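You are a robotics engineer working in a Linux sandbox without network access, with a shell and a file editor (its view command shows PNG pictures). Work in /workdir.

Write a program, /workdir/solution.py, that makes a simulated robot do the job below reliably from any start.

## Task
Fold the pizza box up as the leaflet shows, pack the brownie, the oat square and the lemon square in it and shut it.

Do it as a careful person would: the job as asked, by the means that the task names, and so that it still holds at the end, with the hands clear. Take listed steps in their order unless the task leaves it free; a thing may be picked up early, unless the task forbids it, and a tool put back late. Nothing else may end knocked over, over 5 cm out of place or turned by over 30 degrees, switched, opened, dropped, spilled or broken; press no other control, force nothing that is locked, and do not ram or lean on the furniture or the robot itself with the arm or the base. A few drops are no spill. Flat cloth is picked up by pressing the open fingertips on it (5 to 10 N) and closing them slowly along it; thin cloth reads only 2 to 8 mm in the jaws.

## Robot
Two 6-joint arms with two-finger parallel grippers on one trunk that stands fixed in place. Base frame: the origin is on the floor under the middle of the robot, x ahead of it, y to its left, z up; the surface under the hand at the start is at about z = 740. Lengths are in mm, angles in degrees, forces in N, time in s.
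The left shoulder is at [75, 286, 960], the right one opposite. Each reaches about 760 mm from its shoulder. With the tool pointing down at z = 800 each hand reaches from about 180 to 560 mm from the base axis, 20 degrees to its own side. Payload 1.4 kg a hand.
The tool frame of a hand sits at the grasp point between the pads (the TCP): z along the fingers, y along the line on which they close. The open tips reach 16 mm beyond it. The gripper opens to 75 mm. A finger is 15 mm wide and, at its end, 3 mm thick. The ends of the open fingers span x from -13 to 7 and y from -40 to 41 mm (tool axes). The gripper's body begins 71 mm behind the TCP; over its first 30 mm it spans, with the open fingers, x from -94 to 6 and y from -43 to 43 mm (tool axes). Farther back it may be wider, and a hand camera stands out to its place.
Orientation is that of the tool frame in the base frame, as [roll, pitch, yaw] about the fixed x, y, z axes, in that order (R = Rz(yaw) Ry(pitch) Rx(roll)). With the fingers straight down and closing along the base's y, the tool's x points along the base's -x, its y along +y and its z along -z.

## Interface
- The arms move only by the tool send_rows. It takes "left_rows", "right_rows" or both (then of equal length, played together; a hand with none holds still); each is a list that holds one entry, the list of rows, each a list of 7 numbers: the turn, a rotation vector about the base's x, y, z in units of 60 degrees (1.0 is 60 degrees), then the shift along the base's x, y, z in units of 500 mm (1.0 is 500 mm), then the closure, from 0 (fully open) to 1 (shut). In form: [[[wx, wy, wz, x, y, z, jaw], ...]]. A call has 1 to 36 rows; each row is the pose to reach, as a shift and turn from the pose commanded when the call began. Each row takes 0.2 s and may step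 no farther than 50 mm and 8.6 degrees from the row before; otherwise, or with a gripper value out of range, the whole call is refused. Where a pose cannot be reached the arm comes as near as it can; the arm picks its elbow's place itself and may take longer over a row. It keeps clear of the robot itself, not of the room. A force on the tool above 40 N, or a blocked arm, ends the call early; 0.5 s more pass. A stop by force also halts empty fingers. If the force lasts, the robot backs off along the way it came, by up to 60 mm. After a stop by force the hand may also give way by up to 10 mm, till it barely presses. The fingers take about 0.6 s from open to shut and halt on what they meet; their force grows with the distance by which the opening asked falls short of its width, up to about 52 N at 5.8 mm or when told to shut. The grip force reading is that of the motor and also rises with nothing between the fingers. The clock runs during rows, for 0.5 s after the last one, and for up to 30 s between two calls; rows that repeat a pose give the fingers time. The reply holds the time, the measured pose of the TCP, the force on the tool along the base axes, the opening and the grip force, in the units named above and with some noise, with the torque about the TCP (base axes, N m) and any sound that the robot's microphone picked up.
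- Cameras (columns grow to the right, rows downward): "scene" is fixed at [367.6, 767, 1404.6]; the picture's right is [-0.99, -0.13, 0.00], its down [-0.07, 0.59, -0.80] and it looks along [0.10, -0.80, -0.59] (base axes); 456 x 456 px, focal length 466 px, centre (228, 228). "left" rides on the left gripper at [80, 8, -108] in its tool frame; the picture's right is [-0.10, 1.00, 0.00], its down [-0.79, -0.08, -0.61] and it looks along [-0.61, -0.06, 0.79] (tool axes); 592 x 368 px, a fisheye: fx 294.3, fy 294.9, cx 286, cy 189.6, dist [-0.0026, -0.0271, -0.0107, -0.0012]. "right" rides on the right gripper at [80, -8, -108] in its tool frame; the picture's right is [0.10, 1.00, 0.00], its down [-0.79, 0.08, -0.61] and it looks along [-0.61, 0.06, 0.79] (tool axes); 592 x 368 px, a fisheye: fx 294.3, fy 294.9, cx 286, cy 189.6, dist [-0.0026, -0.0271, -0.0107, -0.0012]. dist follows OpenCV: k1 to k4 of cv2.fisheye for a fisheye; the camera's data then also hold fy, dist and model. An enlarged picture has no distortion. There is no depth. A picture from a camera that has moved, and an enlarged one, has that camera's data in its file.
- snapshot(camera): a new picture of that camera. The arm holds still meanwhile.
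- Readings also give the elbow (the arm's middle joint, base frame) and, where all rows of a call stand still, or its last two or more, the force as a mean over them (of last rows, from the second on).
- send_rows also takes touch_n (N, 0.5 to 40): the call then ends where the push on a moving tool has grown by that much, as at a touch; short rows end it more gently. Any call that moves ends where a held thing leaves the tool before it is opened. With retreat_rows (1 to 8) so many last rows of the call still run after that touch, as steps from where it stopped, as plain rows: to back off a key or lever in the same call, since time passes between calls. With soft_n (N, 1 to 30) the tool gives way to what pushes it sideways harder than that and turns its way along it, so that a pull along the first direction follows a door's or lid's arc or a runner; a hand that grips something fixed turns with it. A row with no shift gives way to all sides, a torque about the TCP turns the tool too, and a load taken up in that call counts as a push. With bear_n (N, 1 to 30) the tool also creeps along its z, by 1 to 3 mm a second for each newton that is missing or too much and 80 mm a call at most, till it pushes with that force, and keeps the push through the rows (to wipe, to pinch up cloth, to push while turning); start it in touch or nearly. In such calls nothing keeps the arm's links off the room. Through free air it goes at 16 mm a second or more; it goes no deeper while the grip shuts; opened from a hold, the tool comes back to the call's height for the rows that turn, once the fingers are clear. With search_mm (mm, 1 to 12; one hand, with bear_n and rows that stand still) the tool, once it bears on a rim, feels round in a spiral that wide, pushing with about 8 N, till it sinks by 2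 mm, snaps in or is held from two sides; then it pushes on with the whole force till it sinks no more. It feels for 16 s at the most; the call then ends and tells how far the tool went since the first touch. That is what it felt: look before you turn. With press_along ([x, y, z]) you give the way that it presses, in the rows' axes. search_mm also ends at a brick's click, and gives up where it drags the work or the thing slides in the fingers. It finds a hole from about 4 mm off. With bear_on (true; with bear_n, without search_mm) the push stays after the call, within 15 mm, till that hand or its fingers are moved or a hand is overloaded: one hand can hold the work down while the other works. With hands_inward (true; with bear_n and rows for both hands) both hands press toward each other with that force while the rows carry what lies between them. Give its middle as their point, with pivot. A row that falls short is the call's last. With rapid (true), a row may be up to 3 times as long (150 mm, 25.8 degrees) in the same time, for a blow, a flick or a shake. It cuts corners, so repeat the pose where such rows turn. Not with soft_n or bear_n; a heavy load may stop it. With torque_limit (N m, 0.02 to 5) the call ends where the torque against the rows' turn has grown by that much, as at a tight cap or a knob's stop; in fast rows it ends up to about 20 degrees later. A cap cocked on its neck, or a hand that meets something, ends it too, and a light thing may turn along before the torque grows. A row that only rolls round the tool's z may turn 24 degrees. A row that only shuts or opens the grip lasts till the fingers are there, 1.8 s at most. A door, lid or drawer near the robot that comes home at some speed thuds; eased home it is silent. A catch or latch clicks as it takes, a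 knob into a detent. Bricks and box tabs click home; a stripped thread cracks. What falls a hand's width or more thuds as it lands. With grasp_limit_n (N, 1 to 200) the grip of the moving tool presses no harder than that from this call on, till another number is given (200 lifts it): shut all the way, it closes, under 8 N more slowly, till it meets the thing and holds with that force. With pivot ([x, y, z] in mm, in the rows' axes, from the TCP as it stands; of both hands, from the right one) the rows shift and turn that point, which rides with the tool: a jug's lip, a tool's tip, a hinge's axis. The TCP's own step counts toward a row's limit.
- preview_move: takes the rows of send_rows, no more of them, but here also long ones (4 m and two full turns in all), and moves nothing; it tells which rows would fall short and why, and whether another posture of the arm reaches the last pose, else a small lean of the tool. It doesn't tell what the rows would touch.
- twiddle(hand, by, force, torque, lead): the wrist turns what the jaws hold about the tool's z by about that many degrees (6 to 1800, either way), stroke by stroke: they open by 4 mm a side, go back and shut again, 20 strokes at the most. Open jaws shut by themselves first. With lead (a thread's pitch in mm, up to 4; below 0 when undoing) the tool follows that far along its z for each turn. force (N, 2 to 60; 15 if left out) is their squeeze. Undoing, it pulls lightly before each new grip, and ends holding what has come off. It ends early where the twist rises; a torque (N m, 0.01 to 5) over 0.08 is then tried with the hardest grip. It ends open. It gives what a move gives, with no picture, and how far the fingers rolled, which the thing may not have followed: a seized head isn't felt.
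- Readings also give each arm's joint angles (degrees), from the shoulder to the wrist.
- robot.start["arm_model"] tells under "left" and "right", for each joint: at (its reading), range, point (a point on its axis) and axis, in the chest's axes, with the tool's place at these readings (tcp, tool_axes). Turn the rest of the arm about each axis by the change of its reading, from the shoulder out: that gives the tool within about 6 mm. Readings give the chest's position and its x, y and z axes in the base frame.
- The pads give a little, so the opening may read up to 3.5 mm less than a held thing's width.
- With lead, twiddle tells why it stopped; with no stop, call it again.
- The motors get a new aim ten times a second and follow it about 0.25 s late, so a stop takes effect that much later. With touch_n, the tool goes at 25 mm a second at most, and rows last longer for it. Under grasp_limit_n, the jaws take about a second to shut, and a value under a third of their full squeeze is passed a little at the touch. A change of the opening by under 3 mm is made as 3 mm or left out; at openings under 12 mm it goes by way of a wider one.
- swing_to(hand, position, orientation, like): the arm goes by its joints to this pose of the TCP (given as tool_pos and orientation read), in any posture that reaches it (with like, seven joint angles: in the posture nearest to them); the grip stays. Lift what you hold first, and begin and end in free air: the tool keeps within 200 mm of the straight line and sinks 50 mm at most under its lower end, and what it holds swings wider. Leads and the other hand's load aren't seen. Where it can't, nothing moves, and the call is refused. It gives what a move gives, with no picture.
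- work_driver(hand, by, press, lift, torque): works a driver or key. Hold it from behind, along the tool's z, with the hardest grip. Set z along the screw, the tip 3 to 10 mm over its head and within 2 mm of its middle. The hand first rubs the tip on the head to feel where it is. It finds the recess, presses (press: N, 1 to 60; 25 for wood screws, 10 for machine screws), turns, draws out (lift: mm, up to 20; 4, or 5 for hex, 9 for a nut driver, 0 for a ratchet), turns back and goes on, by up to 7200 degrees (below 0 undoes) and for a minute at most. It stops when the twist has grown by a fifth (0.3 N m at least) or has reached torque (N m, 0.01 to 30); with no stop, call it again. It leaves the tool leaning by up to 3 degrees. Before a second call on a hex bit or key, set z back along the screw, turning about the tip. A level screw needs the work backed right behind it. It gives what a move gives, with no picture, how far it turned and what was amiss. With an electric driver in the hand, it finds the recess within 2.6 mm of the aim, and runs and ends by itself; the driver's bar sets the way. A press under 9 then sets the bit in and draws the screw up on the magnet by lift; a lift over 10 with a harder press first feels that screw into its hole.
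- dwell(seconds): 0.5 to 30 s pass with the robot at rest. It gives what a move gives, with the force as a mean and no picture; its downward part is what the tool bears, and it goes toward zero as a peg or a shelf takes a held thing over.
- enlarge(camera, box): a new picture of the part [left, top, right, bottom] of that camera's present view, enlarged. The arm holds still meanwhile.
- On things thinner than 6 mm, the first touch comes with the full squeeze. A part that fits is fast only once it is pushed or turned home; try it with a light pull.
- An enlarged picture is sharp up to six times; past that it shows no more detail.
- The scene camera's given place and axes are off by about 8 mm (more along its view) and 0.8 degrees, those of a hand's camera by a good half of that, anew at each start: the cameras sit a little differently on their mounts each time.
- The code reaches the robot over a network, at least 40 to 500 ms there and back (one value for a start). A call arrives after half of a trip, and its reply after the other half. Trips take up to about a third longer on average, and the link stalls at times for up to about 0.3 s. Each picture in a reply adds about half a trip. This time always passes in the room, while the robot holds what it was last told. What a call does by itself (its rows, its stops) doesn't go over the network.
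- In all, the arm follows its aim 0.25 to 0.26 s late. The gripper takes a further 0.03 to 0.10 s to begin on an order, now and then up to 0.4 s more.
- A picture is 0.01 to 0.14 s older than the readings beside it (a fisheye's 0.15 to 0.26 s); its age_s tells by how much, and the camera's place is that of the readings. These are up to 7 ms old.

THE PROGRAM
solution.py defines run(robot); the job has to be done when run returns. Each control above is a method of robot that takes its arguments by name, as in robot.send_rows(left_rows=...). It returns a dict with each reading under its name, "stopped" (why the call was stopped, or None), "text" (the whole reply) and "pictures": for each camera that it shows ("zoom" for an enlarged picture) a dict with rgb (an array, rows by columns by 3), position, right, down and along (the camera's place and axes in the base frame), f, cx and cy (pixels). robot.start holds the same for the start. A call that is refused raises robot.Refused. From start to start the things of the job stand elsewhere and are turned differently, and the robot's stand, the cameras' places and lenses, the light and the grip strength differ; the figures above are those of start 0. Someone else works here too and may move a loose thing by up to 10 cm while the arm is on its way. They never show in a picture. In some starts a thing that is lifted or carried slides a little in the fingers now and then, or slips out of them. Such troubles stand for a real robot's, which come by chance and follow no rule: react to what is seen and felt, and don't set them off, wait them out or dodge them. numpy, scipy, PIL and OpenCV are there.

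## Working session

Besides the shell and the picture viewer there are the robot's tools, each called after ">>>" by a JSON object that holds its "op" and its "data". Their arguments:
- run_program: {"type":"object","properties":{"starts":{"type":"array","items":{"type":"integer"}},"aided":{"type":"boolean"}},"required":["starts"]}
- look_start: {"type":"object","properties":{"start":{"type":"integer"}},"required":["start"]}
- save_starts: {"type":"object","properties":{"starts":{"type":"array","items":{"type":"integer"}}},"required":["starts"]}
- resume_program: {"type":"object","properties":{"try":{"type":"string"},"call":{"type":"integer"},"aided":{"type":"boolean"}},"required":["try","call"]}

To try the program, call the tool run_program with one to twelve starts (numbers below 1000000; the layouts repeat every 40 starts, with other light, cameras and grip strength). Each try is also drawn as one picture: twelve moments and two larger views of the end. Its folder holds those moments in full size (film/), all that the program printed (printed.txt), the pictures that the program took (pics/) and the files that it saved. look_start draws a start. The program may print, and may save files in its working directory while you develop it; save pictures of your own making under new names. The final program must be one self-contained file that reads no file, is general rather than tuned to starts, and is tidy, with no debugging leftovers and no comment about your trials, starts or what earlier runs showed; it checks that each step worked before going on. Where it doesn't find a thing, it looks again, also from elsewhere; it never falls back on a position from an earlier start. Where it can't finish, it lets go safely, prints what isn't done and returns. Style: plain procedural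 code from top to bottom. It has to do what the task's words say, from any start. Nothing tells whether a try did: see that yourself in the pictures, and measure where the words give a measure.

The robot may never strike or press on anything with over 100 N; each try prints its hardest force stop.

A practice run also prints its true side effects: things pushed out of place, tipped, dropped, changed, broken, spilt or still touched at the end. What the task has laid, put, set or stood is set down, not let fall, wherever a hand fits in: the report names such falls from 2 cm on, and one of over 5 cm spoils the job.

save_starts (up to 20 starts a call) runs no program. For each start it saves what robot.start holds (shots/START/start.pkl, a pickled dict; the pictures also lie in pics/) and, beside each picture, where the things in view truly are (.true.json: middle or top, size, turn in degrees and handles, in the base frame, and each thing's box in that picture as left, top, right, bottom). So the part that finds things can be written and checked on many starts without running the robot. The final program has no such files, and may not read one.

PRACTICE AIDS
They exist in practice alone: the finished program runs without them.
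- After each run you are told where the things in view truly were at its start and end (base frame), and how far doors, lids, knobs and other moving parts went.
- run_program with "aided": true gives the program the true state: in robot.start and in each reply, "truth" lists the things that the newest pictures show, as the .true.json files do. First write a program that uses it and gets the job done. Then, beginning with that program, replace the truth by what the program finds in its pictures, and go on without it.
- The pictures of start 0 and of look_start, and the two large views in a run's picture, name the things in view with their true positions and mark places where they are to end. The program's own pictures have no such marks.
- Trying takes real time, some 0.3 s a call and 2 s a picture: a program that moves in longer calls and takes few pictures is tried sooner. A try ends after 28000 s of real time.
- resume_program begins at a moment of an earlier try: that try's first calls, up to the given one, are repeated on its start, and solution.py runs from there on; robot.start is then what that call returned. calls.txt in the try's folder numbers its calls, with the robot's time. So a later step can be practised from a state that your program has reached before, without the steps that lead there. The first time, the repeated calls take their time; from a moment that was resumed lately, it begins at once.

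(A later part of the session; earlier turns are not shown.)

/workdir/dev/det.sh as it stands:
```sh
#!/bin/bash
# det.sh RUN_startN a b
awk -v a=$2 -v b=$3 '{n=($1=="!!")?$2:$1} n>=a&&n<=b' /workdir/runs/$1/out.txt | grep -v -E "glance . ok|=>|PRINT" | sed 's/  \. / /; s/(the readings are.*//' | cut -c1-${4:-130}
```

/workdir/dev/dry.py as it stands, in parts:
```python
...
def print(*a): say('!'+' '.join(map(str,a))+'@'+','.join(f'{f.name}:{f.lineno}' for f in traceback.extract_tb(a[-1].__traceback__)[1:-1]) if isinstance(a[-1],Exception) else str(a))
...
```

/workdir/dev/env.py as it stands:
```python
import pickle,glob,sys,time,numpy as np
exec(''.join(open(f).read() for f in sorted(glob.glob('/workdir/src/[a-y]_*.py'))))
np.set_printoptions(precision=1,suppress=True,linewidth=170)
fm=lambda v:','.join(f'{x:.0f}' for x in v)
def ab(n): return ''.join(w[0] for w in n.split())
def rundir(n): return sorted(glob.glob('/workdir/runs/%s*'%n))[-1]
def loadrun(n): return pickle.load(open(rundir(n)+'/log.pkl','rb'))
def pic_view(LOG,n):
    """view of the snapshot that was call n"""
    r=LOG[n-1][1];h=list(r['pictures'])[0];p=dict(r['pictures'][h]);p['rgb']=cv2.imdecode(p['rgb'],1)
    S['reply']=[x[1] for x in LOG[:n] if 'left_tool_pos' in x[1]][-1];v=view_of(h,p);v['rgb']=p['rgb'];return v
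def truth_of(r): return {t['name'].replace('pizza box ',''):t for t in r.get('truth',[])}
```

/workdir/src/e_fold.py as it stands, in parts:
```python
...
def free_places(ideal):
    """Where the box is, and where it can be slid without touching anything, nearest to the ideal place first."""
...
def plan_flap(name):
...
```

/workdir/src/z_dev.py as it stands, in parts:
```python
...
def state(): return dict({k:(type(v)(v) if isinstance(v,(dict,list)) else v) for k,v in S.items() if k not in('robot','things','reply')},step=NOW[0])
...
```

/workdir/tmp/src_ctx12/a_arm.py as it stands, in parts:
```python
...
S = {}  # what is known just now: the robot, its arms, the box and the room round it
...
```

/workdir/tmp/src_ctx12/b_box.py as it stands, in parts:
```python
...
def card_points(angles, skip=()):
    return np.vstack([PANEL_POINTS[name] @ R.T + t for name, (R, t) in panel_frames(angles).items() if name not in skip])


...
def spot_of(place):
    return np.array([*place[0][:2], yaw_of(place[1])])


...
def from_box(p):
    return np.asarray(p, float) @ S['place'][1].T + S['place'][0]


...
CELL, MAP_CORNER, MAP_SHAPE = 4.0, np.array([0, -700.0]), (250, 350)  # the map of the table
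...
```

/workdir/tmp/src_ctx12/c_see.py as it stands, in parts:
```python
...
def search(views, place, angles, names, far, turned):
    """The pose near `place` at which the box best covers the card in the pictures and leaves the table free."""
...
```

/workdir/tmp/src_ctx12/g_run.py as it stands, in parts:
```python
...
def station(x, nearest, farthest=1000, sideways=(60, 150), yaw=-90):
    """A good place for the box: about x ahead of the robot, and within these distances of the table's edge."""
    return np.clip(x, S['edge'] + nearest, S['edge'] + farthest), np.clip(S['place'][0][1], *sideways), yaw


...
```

```bash
cd /workdir && cat > tmp/t_roll.py <<'E'
import pickle,sys,glob,re
for d in sorted(glob.glob('/workdir/runs/061_*')+glob.glob('/workdir/runs/070_*')):
    out=open(d+'/out.txt').read().split('\n');L=None;k=0
    for i,l in enumerate(out):
        if '=> plan_roll' in l:
            k+=1
            if k>1: break
            j=[j for j in range(i,len(out)) if ' planned ' in out[j]][:1]
            if not j: continue
            j=j[0];rows=[x for x in out[j+1:j+9] if x.split()[1:2]==['.']][:4]
            L=L or pickle.load(open(d+'/log.pkl','rb'));T={};A={}
            for n,(t,r,st) in enumerate(L[:int(rows[-1].split()[0])]):
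                for t in r.get('truth',[]):
                    if 'now' in t: T[''.join(w[0] for w in t['name'].split()[2:])]=t['now']
                A[n+1]=dict(T)
            o=d[14:].replace('_start','/')+' '+out[j].split()[2][0]
            for m,x in enumerate(rows):
                w=x.split();a=A[int(w[0])]
                o+=' | '+(w[5]+' ' if m==0 else w[4]+' '+w[5]+' ' if m<3 else w[6]+' ')+' '.join(f"{a.get(n,0):.0f}" for n in (('ls','rs','lfe','rfe') if m==0 else ('fw','wt','iw','ls','rs','lfe','rfe') if m<3 else ('fw','wt','iw')))
            print(o)
E
timeout 200 python3 tmp/t_roll.py | cut -c1-200; head -5 runs/070_start21/out.txt | cut -c1-200
```

```text
061/1 r | F1,0,-23 83 79 87 84 | e-4,1,-1 F-0,-1,-9 91 83 15 90 89 104 102 | e-2,4,17 F-5,1,-14 90 88 73 89 89 91 90 | w14.8 90 89 72
061/10 r | F1,0,-23 85 81 85 85 | e-3,-3,-5 F-0,-0,-8 87 92 22 89 89 90 90 | e9,2,-4 F-3,0,-8 90 73 107 89 88 90 90 | w9.0 90 73 107
061/20 l | F-2,1,-12 83 80 84 84 | e-1,-3,-0 F1,0,-11 91 82 14 90 90 107 108 | e1,8,18 F3,3,-17 91 93 64 90 90 91 91 | w15.5 90 94 64
061/24 r | F1,-0,-21 81 78 85 88 | e-1,-10,5 F-3,2,-11 94 61 12 80 80 115 115 | e-7,10,35 F-11,4,-22 91 88 2 89 90 107 107 | w0.0 91 89 0
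061/27 r | F1,-1,-24 84 80 84 84 | e-1,-4,-5 F1,-1,-5 91 83 16 90 90 103 102 | e3,3,1 F-2,1,-6 90 70 110 88 88 90 90 | w9.1 90 70 110
061/3 r | F2,-0,-23 79 85 82 86 | e-2,-1,-7 F1,-1,-5 86 90 22 89 89 89 89 | e5,3,-2 F-2,-0,-5 90 69 111 89 89 90 90 | w8.5 90 69 111
061/34 r | F1,-0,-22 80 78 88 87 | e-2,-0,-1 F-0,-0,-8 91 82 13 90 90 108 109 | e-4,6,21 F-7,3,-16 90 90 69 90 89 91 91 | w14.1 90 90 69
061/36 r | F1,-0,-21 85 83 85 81 | e-1,-1,-5 F0,-1,-6 84 91 15 90 89 90 89 | e4,3,-1 F-3,0,-6 90 69 111 89 89 90 90 | w9.1 90 69 111
061/39 r | F1,0,-24 85 78 86 84 | e-4,-5,5 F-0,-0,-9 91 38 61 84 82 99 96 | e0,5,15 F-3,0,-10 90 46 117 86 86 90 90 | w8.5 91 57 122
061/6 r | F1,0,-22 80 82 84 85 | e-2,-3,1 F-0,-0,-7 91 77 14 87 87 104 104 | e4,4,-0 F-2,0,-5 90 70 110 89 89 90 90 | w9.1 90 70 110
070/13 r | F1,-0,-22 85 84 84 86 | e1,-4,-7 F0,-1,-5 84 92 18 90 90 89 90 | e3,2,-0 F-1,-0,-4 90 70 110 88 88 90 90 | w8.8 90 70 110
070/17 r | F0,-0,-21 77 82 74 86 | e-0,-3,8 F-2,1,-9 93 62 14 82 82 111 112 | e-5,8,36 F-7,3,-16 91 88 5 90 90 100 100 | w0.0 91 87 3
070/2 r | F2,1,-21 83 82 88 88 | e1,-6,-3 F-1,-0,-9 91 82 16 90 90 104 103 | e-2,4,20 F-6,2,-14 91 96 60 90 90 92 92 | w14.0 90 97 60
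070/34 r | F2,-0,-22 82 84 85 85 | e-2,-3,-3 F0,-1,-7 90 85 17 90 90 99 99 | e7,2,-1 F-4,1,-8 90 70 110 89 89 90 90 | w9.2 90 70 110
070/36 r | F1,-0,-22 81 85 84 83 | e-2,1,-2 F0,-1,-6 90 80 19 89 89 101 100 | e5,2,0 F-2,0,-5 90 70 110 89 89 90 90 | w9.1 90 70 110
070/39 r | F1,0,-24 84 80 86 82 | e-6,-29,5 F-0,3,-11 93 25 5 83 79 114 103 | e8,-28,-10 F-2,2,-5 92 15 6 81 78 105 100 | w0.0 91 18 7
070/8 r | F1,-1,-22 81 81 86 84 | e-2,-5,6 F-3,2,-13 92 68 15 84 84 110 110 | e-4,9,33 F-10,4,-20 90 85 20 92 92 106 104 | w17.5 91 88 15
0 ===== finding the box cpu1
46 survey [89, 88, 85, 88, 85, 89, 88, 85, 90, 86, 87, 82, 82, 80, 83, 85, 84, 86, 85, 84, 84] gauge [ 1.1 -1.9  0.4] edge 242.0 225.0 423,176,-94
46 ===== folding the sides up cpu26
46 => plan_flap left side
", line 1253, in fold_flap
```

```bash
cd /workdir && python3 dev/sum2.py 070 5-7 13 34 36 39 | sed 's/wt84\/[0-9]*,\?//g; s/iw96\/[0-9]*,\?//g' | cut -c1-1000; bash dev/det.sh 070_start2 371 391 | head -24; bash dev/det.sh 070_start8 372 382 | head -12
```

```text
[13] |5@456 D {} 463r {bw35,l8} |6@479 {} 490r 497l 505l 508!the arm would meet the robot's body {} 521l 525!the arm would meet the robot's body {} 538l 542!the arm would meet the robot's body {} D {} 563l(7) 566!the arm would meet the robot's body BAD.49d-2,-1,-1{} D {} 587l(7) 590!the arm would meet the robot's body {} D {} 611l(7) 614!the arm would meet the robot's body {} D {} 635l(7) 638!the arm would meet the robot's body {} D {} 659l(7) 662!the arm would meet the robot's body <run_path>.Unfinished: only 2 of the cakes are in the box 664 end t1672 cpu231
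[34] |5@382 D 389r BAD.68d-2,-0,0{bw35,l7/0} 405r BAD.72d-1,-0,-0{bw33/38,l12/4} |6@421 432r 439r 446r |7@459 D 467b BAD.47d4,2,0{bw90,l71,lbe84/90,llw87,rbe84/90,rlw87} 499r BAD.61d-2,2,-1{bw90,l85/92,llw88,rlw88} 514 end t1275 cpu140
[36] |5@489 D 496r {bw35,l9} |6@512 524r 532r 539r 545!no cake is in the jaws 558r |7@571 571b {bw90,l71,lbe79/90,llw87,rbe79/90,rlw87} 603r BAD.39d18,8,0{bw90,l92,llw88,rlw88} 618 end t1574 cpu161
[39] |5@517 D {} 524r {bw36,l11} |6@540 {} 551l 559l 566r {} |7@580 580b 592!a pose is beyond the left arm BAD.25d126,-61,-3{bw90/37,l37/11,lf103/84,llw58,rlw58/52} D {} 604b {bw89,l73,llw88,rlw87} 636r {bw89,l85,lf83/49,llw88,rlw87} 649r {bw89,l88,lf47/21,llw88,rbe84/90,rlw88} 662 end t1680 cpu191
371 look BAD l q0.75 d4,-3,1 lf88/103 | 237,146,-88 
371 planned left score 16 n1 cpu1 t1088 237,145,-88
374  l 91,215,2 e2,1,1 F1,1,-19 w50.4 | 237,146,-88 
375  l 71,215,3 e5,1,1 F-1,1,-17 w38.4 | 238,145,-88 
376  l 70,215,3 e6,2,1 F-2,1,-18 w38.4 | 238,145,-88 
377  l 69,215,3 e-4,-2,-5 F-2,-2,-6 w10.4 | 237,145,-89 
378  l 69,215,3 e5,-3,1 F-0,1,-13 w50.4 | 235,145,-89 
379  l 47,215,62 e-1,-2,-2 F-0,-1,4 w75.2 | 235,145,-89 
381 look l q0.78 d2,-2,1 rlw-4/0 | 235,145,-89 
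381 planned left score 16 n1 cpu1 t1111 237,142,-88
384  l 91,215,2 e2,1,1 F1,1,-19 w50.8 | 235,145,-89 
385  l 71,215,3 e3,1,1 F-1,1,-17 w38.4 | 235,145,-89 rlw2
386  l 70,215,3 e4,1,1 F-2,0,-15 w38.4 | 235,145,-89 
387  l 69,215,3 e-6,-1,-4 F-1,-2,-8 w12.4 | 235,144,-89 rlw0
388  l 69,215,3 e3,-2,1 F0,1,-12 w50.4 | 234,145,-89 
389  l 47,215,62 e-2,1,-2 F-0,-1,5 w74.8 | 233,145,-89 
391 look l q0.74 d3,-2,0 rlw-4/0 | 233,145,-89 
391 planned left score 16 n1 cpu1 t1132 236,141,-89
372 look BAD l q0.82 d3,0,-0 wt84/78 lf95/103 | 237,163,-89 
372 planned left score 16 n1 cpu1 t1113 238,163,-89
375  l 91,215,2 e-0,1,6 F0,2,-19 w50.2 | 237,163,-89 
376  l 71,215,3 e6,1,5 F-1,1,-17 w38.0 | 238,162,-89 
377  l 70,215,3 e7,2,6 F-2,2,-18 w37.2 | 238,162,-89 
378  l 69,215,3 e-0,0,1 F-1,-1,-9 w19.0 | 238,161,-90 
379  l 69,215,3 e6,-4,4 F-1,0,-13 w49.8 | 238,161,-90 
380  l 47,215,62 e-1,-2,-2 F0,-1,5 w74.9 | 236,163,-87 
382 look l q0.66 d4,-2,-1 wt84/78 rlw5/0 | 236,163,-87 
382 planned left score 16 n1 cpu1 t1137 241,161,-87
```

```bash
cd /workdir && cat > tmp/t_rat.py <<'E'
import glob,re
for d in sorted(glob.glob('/workdir/runs/070_*')+glob.glob('/workdir/runs/061_start[236]*')):
    out=open(d+'/out.txt').read().split('\n');seen={}
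    for i,l in enumerate(out):
        m=re.search('=> plan_flap (.*wing|lid flap)',l)
        if m:
            j=[j for j in range(i,len(out)) if ' planned ' in out[j]][:1]
            if not j: continue
            rows=[x for x in out[j[0]+1:j[0]+8] if x.split()[1:2]==['.']][:4]
            if len(rows)<4 or 'w5' not in rows[0]: continue
            seen[m[1]]=seen.get(m[1],0)+1
            if seen[m[1]]>(2 if 'wing' in m[1] else 0): continue
            print(d[14:].replace('_start','/'),m[1][:2],' | '.join(' '.join(x.split()[4:7])+' '+' '.join(re.findall('[lr]lw-?\d+',x)) for x in rows),rows[0].split('| ')[1][:12])
E
python3 tmp/t_rat.py 2>/dev/null| cut -c1-170
```

```text
061/20 ri e1,-1,2 F-0,1,-20 w50.8  | e4,-0,2 F-2,1,-17 w38.9  | e6,0,2 F-3,1,-18 w38.9  | e-4,-1,-3 F-1,-0,-12 w14.4 rlw10 221,151,-90 
061/20 ri e4,3,3 F-0,1,-20 w50.8  | e3,3,2 F-1,1,-16 w38.5  | e4,4,2 F-2,1,-16 w38.5  | e3,4,3 F-2,0,-11 w35.6 rlw44 252,153,-91 
061/20 le e1,4,4 F0,1,-23 w51.1  | e-1,3,3 F2,1,-19 w38.5  | e-2,3,3 F3,1,-21 w38.5  | e8,0,-4 F-1,0,-15 w14.0 llw9 251,154,-90 
061/20 le e0,2,3 F0,1,-22 w50.8  | e-1,2,3 F1,1,-20 w39.2  | e-1,2,3 F2,1,-21 w39.2  | e-1,-0,1 F1,1,-13 w35.3 llw43 250,154,-91 
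061/3 ri e3,3,2 F1,1,-20 w50.5  | e5,3,2 F-1,1,-18 w41.0  | e6,4,2 F-2,1,-19 w39.1  | e-1,3,-1 F-1,-0,-12 w25.8 rlw11 254,184,-90 
061/3 ri e1,-1,3 F1,2,-20 w50.8  | e3,-0,3 F-0,2,-19 w41.4  | e4,0,3 F-2,2,-18 w38.6  | e1,1,0 F-1,0,-12 w34.7 rlw60 254,183,-89 
061/3 le e0,2,3 F1,3,-21 w50.7  | e-2,2,2 F2,3,-21 w42.6  | e-4,2,2 F3,3,-21 w37.2 llw2 | e-2,1,1 F1,1,-14 w36.4 llw35 255,185,-88 
061/6 ri e2,2,2 F-0,1,-21 w50.4  | e4,3,2 F-1,1,-18 w39.3  | e6,3,1 F-3,1,-19 w39.0  | e-3,2,-4 F-0,0,-14 w18.5 rlw10 252,227,-90 
061/6 ri e4,3,1 F-0,1,-21 w50.7  | e2,3,1 F-1,1,-17 w38.7  | e3,3,1 F-2,1,-17 w38.7  | e-0,4,-0 F-1,1,-15 w34.1 rlw59 252,226,-90 
061/6 le e0,2,1 F0,1,-21 w50.2  | e-3,3,1 F1,1,-18 w39.5  | e-4,3,1 F3,1,-20 w39.3  | e6,1,-5 F-0,0,-15 w16.6 llw10 250,228,-89 
061/6 le e-1,3,2 F0,1,-21 w51.0  | e0,3,1 F1,1,-19 w38.5  | e-0,3,1 F2,1,-20 w38.5  | e1,1,-0 F1,1,-13 w35.1 llw44 249,228,-90 
070/13 ri e2,-1,2 F0,1,-19 w50.8  | e6,-1,2 F-1,1,-17 w39.2  | e7,0,3 F-2,1,-19 w39.2  | e-4,-2,-4 F-1,-1,-9 w12.5 rlw4 248,185,-90 
070/13 ri e2,-2,3 F0,1,-19 w50.5  | e5,-2,2 F-1,1,-19 w38.9  | e5,-1,3 F-2,1,-19 w38.9  | e3,-1,2 F-1,-1,-9 w35.0 rlw37 249,183,-91 
070/13 le e1,2,3 F1,1,-20 w50.8  | e-3,2,3 F2,0,-18 w38.9  | e-3,2,3 F3,1,-20 w38.9  | e-2,0,1 F1,-0,-15 w35.8 llw34 245,186,-91 
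070/17 ri e2,0,3 F-0,2,-19 w50.2  | e6,-0,2 F-1,1,-15 w37.8  | e8,0,3 F-3,2,-17 w37.8  | e-0,-6,-3 F-1,-0,-9 w16.4  289,212,-78 
070/17 ri e3,0,3 F-0,2,-18 w50.7  | e5,-0,2 F-1,1,-17 w38.4  | e6,1,3 F-2,2,-17 w38.3  | e-2,-2,-1 F-1,-1,-8 w19.1  291,213,-77 
070/2 ri e2,1,1 F1,1,-19 w50.4  | e5,1,1 F-1,1,-17 w38.4  | e6,2,1 F-2,1,-18 w38.4  | e-4,-2,-5 F-2,-2,-6 w10.4  237,146,-88 
070/2 ri e2,1,1 F1,1,-19 w50.8  | e3,1,1 F-1,1,-17 w38.4 rlw2 | e4,1,1 F-2,0,-15 w38.4  | e-6,-1,-4 F-1,-2,-8 w12.4 rlw0 235,145,-89 
070/34 ri e2,-1,4 F0,1,-19 w50.7  | e6,-0,4 F-1,1,-18 w39.2  | e7,1,4 F-2,2,-18 w39.2  | e-8,-3,-5 F-0,-1,-8 w0.0 rlw10 238,121,-88 
070/34 ri e6,4,4 F0,1,-19 w50.7  | e8,4,4 F-1,1,-17 w38.9  | e9,5,4 F-2,1,-17 w38.9  | e6,6,5 F-2,-1,-7 w33.7 rlw46 237,120,-90 
070/34 le e1,4,4 F1,2,-23 w50.7  | e1,3,4 F2,1,-18 w39.2  | e-1,4,4 F3,2,-21 w39.2  | e3,0,2 F0,1,-17 w37.7 llw36 232,122,-88 
070/36 ri e2,-3,2 F-0,1,-19 w50.4  | e7,-2,2 F-2,1,-17 w38.7  | e7,-3,2 F-3,1,-17 w38.6  | e-9,-11,-8 F0,0,-10 w0.0 rlw10 233,154,-86 
070/36 ri e3,-0,2 F-0,1,-19 w50.8  | e5,-1,2 F-1,1,-18 w38.5  | e6,1,2 F-2,1,-18 w38.5  | e4,-0,2 F-2,-2,-6 w34.6 rlw44 232,153,-85 
070/36 le e0,1,3 F0,2,-21 w50.6  | e-2,1,2 F2,1,-19 w38.2  | e-4,0,2 F3,2,-22 w37.8  | e-3,-1,1 F1,-1,-14 w33.9 llw35 246,192,-84 
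070/39 ri e1,-2,4 F0,3,-20 w50.4  | e7,-1,4 F-1,2,-17 w39.4  | e9,-1,4 F-2,3,-19 w38.7  | e0,-1,0 F0,1,-12 w22.4 rlw2 222,167,-89 
070/39 ri e4,-0,4 F0,3,-20 w50.6  | e3,-1,3 F-1,2,-18 w42.4  | e5,-1,3 F-2,2,-17 w39.0  | e-4,-1,-1 F1,1,-12 w19.0 rlw7 223,165,-89 
070/39 le e0,4,4 F0,3,-23 w50.9  | e-1,2,3 F1,2,-20 w39.5  | e-2,2,3 F3,3,-22 w39.0  | e9,1,-3 F-1,1,-16 w16.6 llw10 248,177,-89 
070/8 ri e-0,1,6 F0,2,-19 w50.2  | e6,1,5 F-1,1,-17 w38.0  | e7,2,6 F-2,2,-18 w37.2  | e-0,0,1 F-1,-1,-9 w19.0  237,163,-89 
070/8 ri e-0,-2,5 F-0,2,-20 w50.9  | e5,-2,5 F-1,2,-19 w38.8  | e6,-1,5 F-2,2,-19 w38.8  | e-4,-4,-2 F-0,-0,-9 w7.6  236,163,-87 
```

```bash
cd /workdir && cat > tmp/t21.py <<'E'
exec(open('dev/env.py').read())
S.update(pickle.load(open('runs/070_start21/state.pkl','rb')))
print(spot_of(S['place']),S['edge']);print(free_places(np.array(station(400,140,235)))[:5],plan_flap('left side')[0],plan_flap('right side')[0])
im=np.dstack([np.clip(d*4,0,255) for d,_ in S['things'][:3]]).astype('u1')
for p in from_box(card_points(S['angles'])): 
    c=((p[:2]-MAP_CORNER)/CELL).astype(int);im[c[0],c[1]]=(0,0,255)
cv2.imwrite('tmp/a.png',cv2.resize(im[::-1,::-1],None,fx=2,fy=2,interpolation=0))
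E
timeout 100 python3 tmp/t21.py
```

```text
[423.1 176.1 -93.6] 242.0
[[423.1 176.1 -93.6]] -11.424800872802734 24.0
```

View /workdir/tmp/a.png

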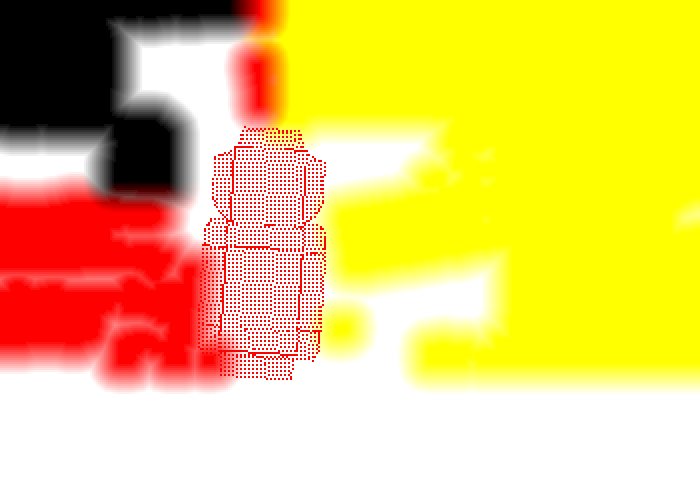

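```bash
cd /workdir; ls; wc src/*.py; cat tmp/main.py; cat dev/mk.sh; cat src/a_arm.py
```

```text
dev
pics
runs
shots
solution.py
src
start0
tmp
  333  2068 14317 src/a_arm.py
  260  1606 11596 src/b_box.py
  256  1828 13013 src/c_see.py
  163   977  8102 src/d_look.py
  482  3675 24515 src/e_fold.py
  307  1974 14217 src/f_pack.py
   47   208  1845 src/g_run.py
  159   599  8613 src/z_dev.py
 2007 12935 96218 total
LAST=7;TMAX=2250;GOON=(3,)
#!/bin/bash
cd /workdir; cat src/[a-y]_*.py src/z_dev.py tmp/main.py > solution.py
"""Fold the pizza box as its leaflet shows, pack the three cakes in it and shut it.

Lengths are in mm, forces in N. The box frame has its origin on the table under the middle of the
box's floor, x across the box and y toward the lid.
"""
import re
from contextlib import suppress
from itertools import product

import cv2
import numpy as np
from scipy.ndimage import map_coordinates
from scipy.optimize import least_squares
from scipy.spatial import cKDTree
from scipy.spatial.transform import Rotation

HANDS = ('left', 'right')
OTHER = {'left': 'right', 'right': 'left'}
SIGN = {'left': 1, 'right': -1}
TABLE = 740.0
X_AXIS, Y_AXIS, UP = np.eye(3)
DOWN = np.diag([-1.0, 1.0, -1.0])
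S = {}  # what is known just now: the robot, its arms, the box and the room round it


class Setback(Exception):
    """A move or a step did not go as planned."""


class Unfinished(Exception):
    """The job cannot be taken further."""


def sind(a):
    return np.sin(np.radians(a))


def cosd(a):
    return np.cos(np.radians(a))


def norm(v):
    return np.linalg.norm(v, axis=-1)


def rot(w):
    w = np.asarray(w, float)
    return Rotation.from_rotvec(w.reshape(-1, 3)).as_matrix().reshape(w.shape[:-1] + (3, 3))


def turn(axis, degrees):
    return rot(np.radians(np.asarray(degrees, float))[..., None] * axis)


def rotvec(R):
    return Rotation.from_matrix(R.reshape(-1, 3, 3)).as_rotvec().reshape(R.shape[:-1])


def times(R, v):
    return (R @ np.asarray(v, float)[..., None])[..., 0]


def inverse(R):
    return np.swapaxes(R, -1, -2)


# ---------------------------------------------------------------- the arms

Q_ZERO = np.radians([0, 0, 90, 0, 90, 0])
Q_LOW = np.radians([-148, -88, 2, -88, 2, -118])
Q_HIGH = np.radians([173, 118, 175, 88, 178, 118])
JOINTS = np.array([[60, 0, 919.1], [80, 0, 960], [80, 0, 1224], [325, 0, 1284], [399, 0, 1284], [434.3, 0, 1284]])
TCP = np.array([565.3, 0, 1240])
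TOOL = np.array([[0, 0, 1.0], [0, 1, 0], [-1, 0, 0]])
TIP = np.array([0, 0, 14.0])  # the fingertips in the tool frame
MASSES = [(1, 1.24, (80, 0, 1092)), (2, 0.85, (202.5, 0, 1254)), (3, 0.46, (362, 0, 1284)),
          (4, 0.35, (434.3, 0, 1284)), (5, 0.7, (480.3, 0, 1280))]  # link, kg, place
STIFFNESS = np.array([80, 80, 80, 10, 10, 10.0])  # N m per radian
FRICTION = np.radians([0.45, 0.85, 0.55, 0.3, 0.45, 0.45])  # how far the joints trail their command
LASH = np.array([0.185, 0.03, 0.05, 0.05, 0.04, 0.08])  # how far they trail their reading, degrees
Q_USUAL = np.radians([20, 25, 85, 70, 90, 0])
# Errors of an arm, as expected and their spread. Rows: the joints' offsets, their bend per N m of weight, their play
# under it and their drift per radian (degrees); the shift and turn of the camera on its mount, and of the arm's foot.
ERRORS = np.array([[0, 0.7, -0.3, 0, 0, 0], [0, 0, 0.22, 0, 0, 0], [0, 0, 0, 0.2, 0.05, 0.35],
                   [0, 0, -0.4, -0.55, -0.4, 0], [0, 0, 0, 0, 0, 0], [5, 0, -2.5, 0, -1.2, 0]])
ERROR_SPREAD = np.array([[0.7, 0.7, 0.7, 2, 2, 2], [0, 0, 0.03, 0, 0.3, 0], [0, 0, 0, 0.2, 0, 0.3],
                         [0.3, 0.3, 0.3, 0.3, 0.3, 0.3], [3, 3, 4, 0.35, 0.35, 0.35], [15, 8, 5, 0.4, 0.6, 0]])
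AS_READ = 0 * ERRORS  # the arm as the robot takes it to be


def foot(hand, errors=None):
    """Turn and shift that take an arm to its place on the trunk."""
    shift, tilt = np.split((S['errors'][hand] if errors is None else errors)[5], 2)
    R, pivot = rot(np.radians(tilt)), np.array([60, 0, 900])
    return R, pivot - R @ pivot + shift + [0, 300 * SIGN[hand], 0]


def links(hand, q, errors=None):
    """Turn and shift of each link, and the point and direction of each joint's axis."""
    s = SIGN[hand]
    axes = np.array([[0, 0, -s], [0, 1, 0], [0, 1, 0], [0, 1, 0], [0, 0, s], [-s, 0, 0]], float)
    turns, (R, t), out = rot((q - Q_ZERO)[..., None] * axes), foot(hand, errors), []
    for i in range(6):
        point = R @ JOINTS[i] + t + 0 * q[..., :3]
        R = R @ turns[..., i, :, :]
        t = point - R @ JOINTS[i]
        out.append((R, t, point, R @ axes[i]))
    return out


def forward(hand, q, errors=None):
    R, t = links(hand, q, errors)[5][:2]
    return R @ TCP + t, R @ TOOL


def backward(hand, p, R, errors=None):
    """Joint angles for a tool pose, and their margin to the limits in degrees (below 0: out of reach)."""
    s, (R0, t0) = SIGN[hand], foot(hand, errors)
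    c = (p + R @ [-44, 0, -166.3] - t0) @ R0 - [60, 0, 960]
    az = np.arctan2(c[..., 1], c[..., 0])
    ca, sa = np.cos(az)[..., None], np.sin(az)[..., None]
    M = R0.T @ R @ TOOL.T
    m0, m1 = ca * M[..., 0, :] + sa * M[..., 1, :], ca * M[..., 1, :] - sa * M[..., 0, :]
    pitch = (np.arctan2(-M[..., 2, 0], m0[..., 0]) + np.pi / 2) % (2 * np.pi) - np.pi / 2
    r, z = np.hypot(c[..., 0], c[..., 1]) - 20 - 74 * np.cos(pitch), c[..., 2] + 74 * np.sin(pitch)
    d = np.hypot(r, z)
    upper = np.arctan2(r, z) - np.arccos(np.clip((264 ** 2 + d * d - 252.24 ** 2) / (528 * d), -1, 1))
    fore = np.arctan2(r - 264 * np.sin(upper), z - 264 * np.cos(upper)) % (2 * np.pi) - np.radians(76.24)
    q = np.stack([-s * az, upper, fore - upper + np.pi / 2, pitch - fore,
                  np.pi / 2 + s * np.arcsin(np.clip(m1[..., 0], -1, 1)), -s * np.arctan2(-m1[..., 2], m1[..., 1])], -1)
    return q, np.minimum(np.degrees(np.minimum(q - Q_LOW, Q_HIGH - q)).min(-1), (514 - d) / 2)


def torques(L, point, force):
    """Joint torques (N m) of a force at a point."""
    return np.stack([(np.cross(axis, point - at) * force).sum(-1) for _, _, at, axis in L], -1) / 1000


def weight_torques(hand, q):
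    L = links(hand, q)
    return sum(torques(L, L[i][0] @ c + L[i][1], -9.81 * m * UP) * (np.arange(6) <= i) for i, m, c in MASSES)


def misreading(hand, q, lag=0.0, errors=None, tau=None):
    """True minus read joint angles; `lag` is how far the readings are behind their command, `tau` the load."""
    offset, bend, play, drift = (S['errors'][hand] if errors is None else errors)[:4]
    tau = weight_torques(hand, q) if tau is None else tau
    return np.radians(offset + bend * tau + play * np.tanh(tau / 0.05) + drift * (q - Q_USUAL) - LASH * np.tanh(lag / 0.0026))


def read_joints(hand):
    R = Rotation.from_euler('xyz', S['reply'][hand + '_orientation'], degrees=True).as_matrix()
    return backward(hand, np.array(S['reply'][hand + '_tool_pos']), R, AS_READ)[0]


def true_joints(hand):
    q = read_joints(hand)
    lag = S[hand]['sent'] - q
    return q + misreading(hand, q, lag, tau=weight_torques(hand, q) - STIFFNESS * lag * S[hand]['F'].any())


def opening(hand):
    return S['reply'][hand + '_gripper_width']


def take_over(hand, w):
    """Go on from where the arm is read to be."""
    q = read_joints(hand)
    S[hand] = dict(sent=q, aim=q + misreading(hand, q), lead=np.zeros(6), w=w, F=np.zeros(3), off=np.zeros(3), adrift=True)


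# ---------------------------------------------------------------- moving

def pose(p, R, w=None, off=TIP, F=(0, 0, 0), n=0):
    """A waypoint: the tool's point `off` is at p and pushes with F; the jaws are w apart; n rows lead there."""
    return dict(p=np.array(p, float), R=R, w=w, off=np.array(off, float), F=np.array(F, float), n=n)


def shifted(k, by, **changes):
    return dict(k, p=k['p'] + by, **changes)


def sided(s, way):
    """A way as it is (s = 1), or its mirror image across the box for the other hand (s = -1)."""
    M, N = np.diag([s, 1, 1]), np.diag([1, s, 1])
    return [dict(k, p=M @ k['p'], R=M @ k['R'] @ N, off=N @ k['off'], F=M @ k['F']) for k in way]


def leaning(tilt, pitch, spin=180):
    """A tool turned about the upright, then leant toward the box's right and toward its front."""
    return turn(X_AXIS, tilt) @ turn(Y_AXIS, pitch) @ turn(UP, spin) @ DOWN


def on_box(way):
    c, R = S['place']
    return [dict(k, p=c + R @ k['p'], R=R @ k['R'], F=R @ k['F']) for k in way]


def tool_poses(way):
    return np.array([k['p'] - k['R'] @ k['off'] for k in way]), np.array([k['R'] for k in way])


def call(control, **arguments):
    """Use one of the robot's controls, and count the clicks that are heard meanwhile."""
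    reply = getattr(S['robot'], control)(**arguments)
    S['clicks'] += reply['text'].count('click')
    return reply


def send(jobs, resumes=3, **options):
    """Play rows of joint targets and openings, for one hand or both. Card that leaves the jaws does not end them."""
    parts, tables = 0, {}
    for hand, rows in jobs.items():
        Q = np.vstack([S[hand]['sent'], rows[:, :6]])
        p, R = forward(hand, Q)
        parts = np.max([parts + 0 * rows[:, 0], norm(np.diff(p, axis=0)) / 44,
                        np.degrees(norm(rotvec(R[1:] @ inverse(R[:-1])))) / 7.8,
                        np.degrees(abs(np.diff(Q, axis=0))).max(1) / (5.5 if norm(S[hand]['F']) > 6 else 11)], 0)
    steps = np.concatenate([i + np.arange(1, m + 1) / m for i, m in enumerate(parts.astype(int) + 1)])
    fine = {hand: np.array([np.interp(steps, range(len(rows) + 1), np.r_[first, column]) for first, column
                            in zip(S[hand]['sent'], rows.T)] + [rows[np.ceil(steps - 1e-6).astype(int) - 1, 6]]).T
            for hand, rows in jobs.items()}
    for first in range(0, len(steps), 36):
        for hand in jobs:
            chunk = fine[hand][first:first + 36]
            (p0, R0), (p, R) = forward(hand, S[hand]['sent'], AS_READ), forward(hand, chunk[:, :6], AS_READ)
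            table = np.c_[np.degrees(rotvec(R @ R0.T)) / 60, (p - p0) / 500, np.clip(1 - chunk[:, 6] / 75, 0, 1)]
            tables[hand + '_rows'] = [table.tolist()]
            S[hand].update(sent=chunk[-1, :6], w=chunk[-1, 6])
        S['reply'] = reply = call('send_rows', **options, **tables)
        short = re.search(r'\(row (\d+): ([^;]*); short by', reply['text'])
        if reply['stopped'] and 'held thing' in reply['stopped'] and resumes:
            row = min(first + int(re.search(r'\d+', reply['stopped'])[0]), len(steps) - 1)
            pressing = {hand: np.r_[S[hand]['sent'], S[hand]['w']][None] for hand in HANDS
                        if hand not in jobs and S[hand]['F'].any()}
            for hand in HANDS:
                S[hand].update(sent=read_joints(hand), adrift=True)
            if pressing:
                send(pressing)
            return send({hand: rows[row:] for hand, rows in fine.items()}, resumes - 1, **options)
        if reply['stopped'] or short:
            for hand in HANDS if reply['stopped'] else jobs:
                take_over(hand, 0 if S[hand]['w'] == 0 else opening(hand))
                if not reply['stopped']:
                    S[hand]['sent'] = fine[hand][first + int(short[1]) - 1, :6]
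            S['margin'] = min(S['margin'] + 4 * ('body' in reply['text']), 18)
            raise Setback(reply['stopped'] or short[2])


def swing_true(hand):
    """After a stop or a shortfall, make the arm's command the one that is kept here."""
    p, R = forward(hand, S[hand]['sent'], AS_READ)
    try:
        S['reply'] = call(
            'swing_to', hand=hand, position=p.tolist(), like=list(S['reply'][hand + '_joint angles']),
            orientation=Rotation.from_matrix(R).as_euler('xyz', degrees=True).tolist())
        S[hand]['adrift'] = False
    except S['robot'].Refused as refusal:
        print('Refused:', refusal)


def follow(jobs, wait=0, **options):
    """Take the arms through true joint angles, allowing for misreading and friction."""
    rows = {}
    for hand, (Q, W, push) in jobs.items():
        arm, lead = S[hand], []
        for step in np.diff(np.vstack([arm['aim'], Q]), axis=0):
            arm['lead'] = np.clip(arm['lead'] + 3 * step, -FRICTION, FRICTION)
            lead.append(arm['lead'])
        aims = np.c_[np.clip(Q - misreading(hand, Q) + lead + push, Q_LOW + 0.02, Q_HIGH - 0.02), W]
        rows[hand], arm['aim'] = np.vstack([aims] + [aims[-1]] * wait), Q[-1]
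    send(rows, **options)


def overshoot(hand, Q, point, force):
    """How far the soft joints must be aimed beyond Q to push with that force."""
    push = torques(links(hand, Q), point, force) / STIFFNESS
    return push * np.minimum(1, 76 / (norm(forward(hand, Q + push)[0] - forward(hand, Q)[0]) + 1e-9))[..., None]


def straight(hand, way, step, swing):
    """Joint angles, openings and pushes that lead straight from waypoint to waypoint."""
    arm, rows = S[hand], []
    (p, R), w, F, off = forward(hand, arm['aim']), arm['w'], arm['F'], arm['off']
    for k in way:
        start, v = p + R @ k['off'], rotvec(k['R'] @ R.T)
        far = max(norm(k['p'] - start), norm(k['p'] - k['R'] @ k['off'] - p))
        n = k['n'] or int(max(far / step, np.degrees(norm(v)) / swing, norm(k['F'] - F) / 3.5)) + 1
        w = w if k['w'] is None else k['w']
        for t in np.arange(1, n + 1) / n:
            Rt, c = rot(v * t) @ R, start + (k['p'] - start) * t
            rows.append((c - Rt @ k['off'], Rt, w, c + Rt @ (off - k['off']) * (1 - t), F + (k['F'] - F) * t))
        p, R, F, off = rows[-1][0], rows[-1][1], k['F'], k['off']
    P, R, W, touch, forces = (np.array(column) for column in zip(*rows))
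    Q, margin = backward(hand, P, R)
    if margin.min() < -1:
        raise Setback('a pose is beyond the %s arm' % hand)
    return Q, W, overshoot(hand, Q, touch, forces)


def move_hands(ways, step=30, swing=6.5, **options):
    follow({hand: straight(hand, way, step, swing) for hand, way in ways.items()}, **options)
    for hand, way in ways.items():
        S[hand].update(F=way[-1]['F'], off=way[-1]['off'])


def move(hand, way, **options):
    move_hands({hand: way}, **options)


def work(hand, way, **options):
    move(hand, on_box(way), **options)


def fingertips(hand):
    p, R = forward(hand, true_joints(hand))
    return p + R @ TIP


def touching(hand):
    """Where that point of the tool is which its last waypoint was about."""
    p, R = forward(hand, true_joints(hand))
    return p + R @ S[hand]['off']


def pushing(hand):
    """The force with which the tool pushes, from how far the joints stay behind their command."""
    q, trust = read_joints(hand), 1 / np.array([0.4, 1.3, 0.8, 0.1, 0.08, 0.08])
    p, R = forward(hand, q)
    J = torques(links(hand, q), p + R @ S[hand]['off'], np.eye(3)).T
    return np.linalg.lstsq(J * trust[:, None], STIFFNESS * (S[hand]['sent'] - q) * trust, rcond=None)[0]
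```

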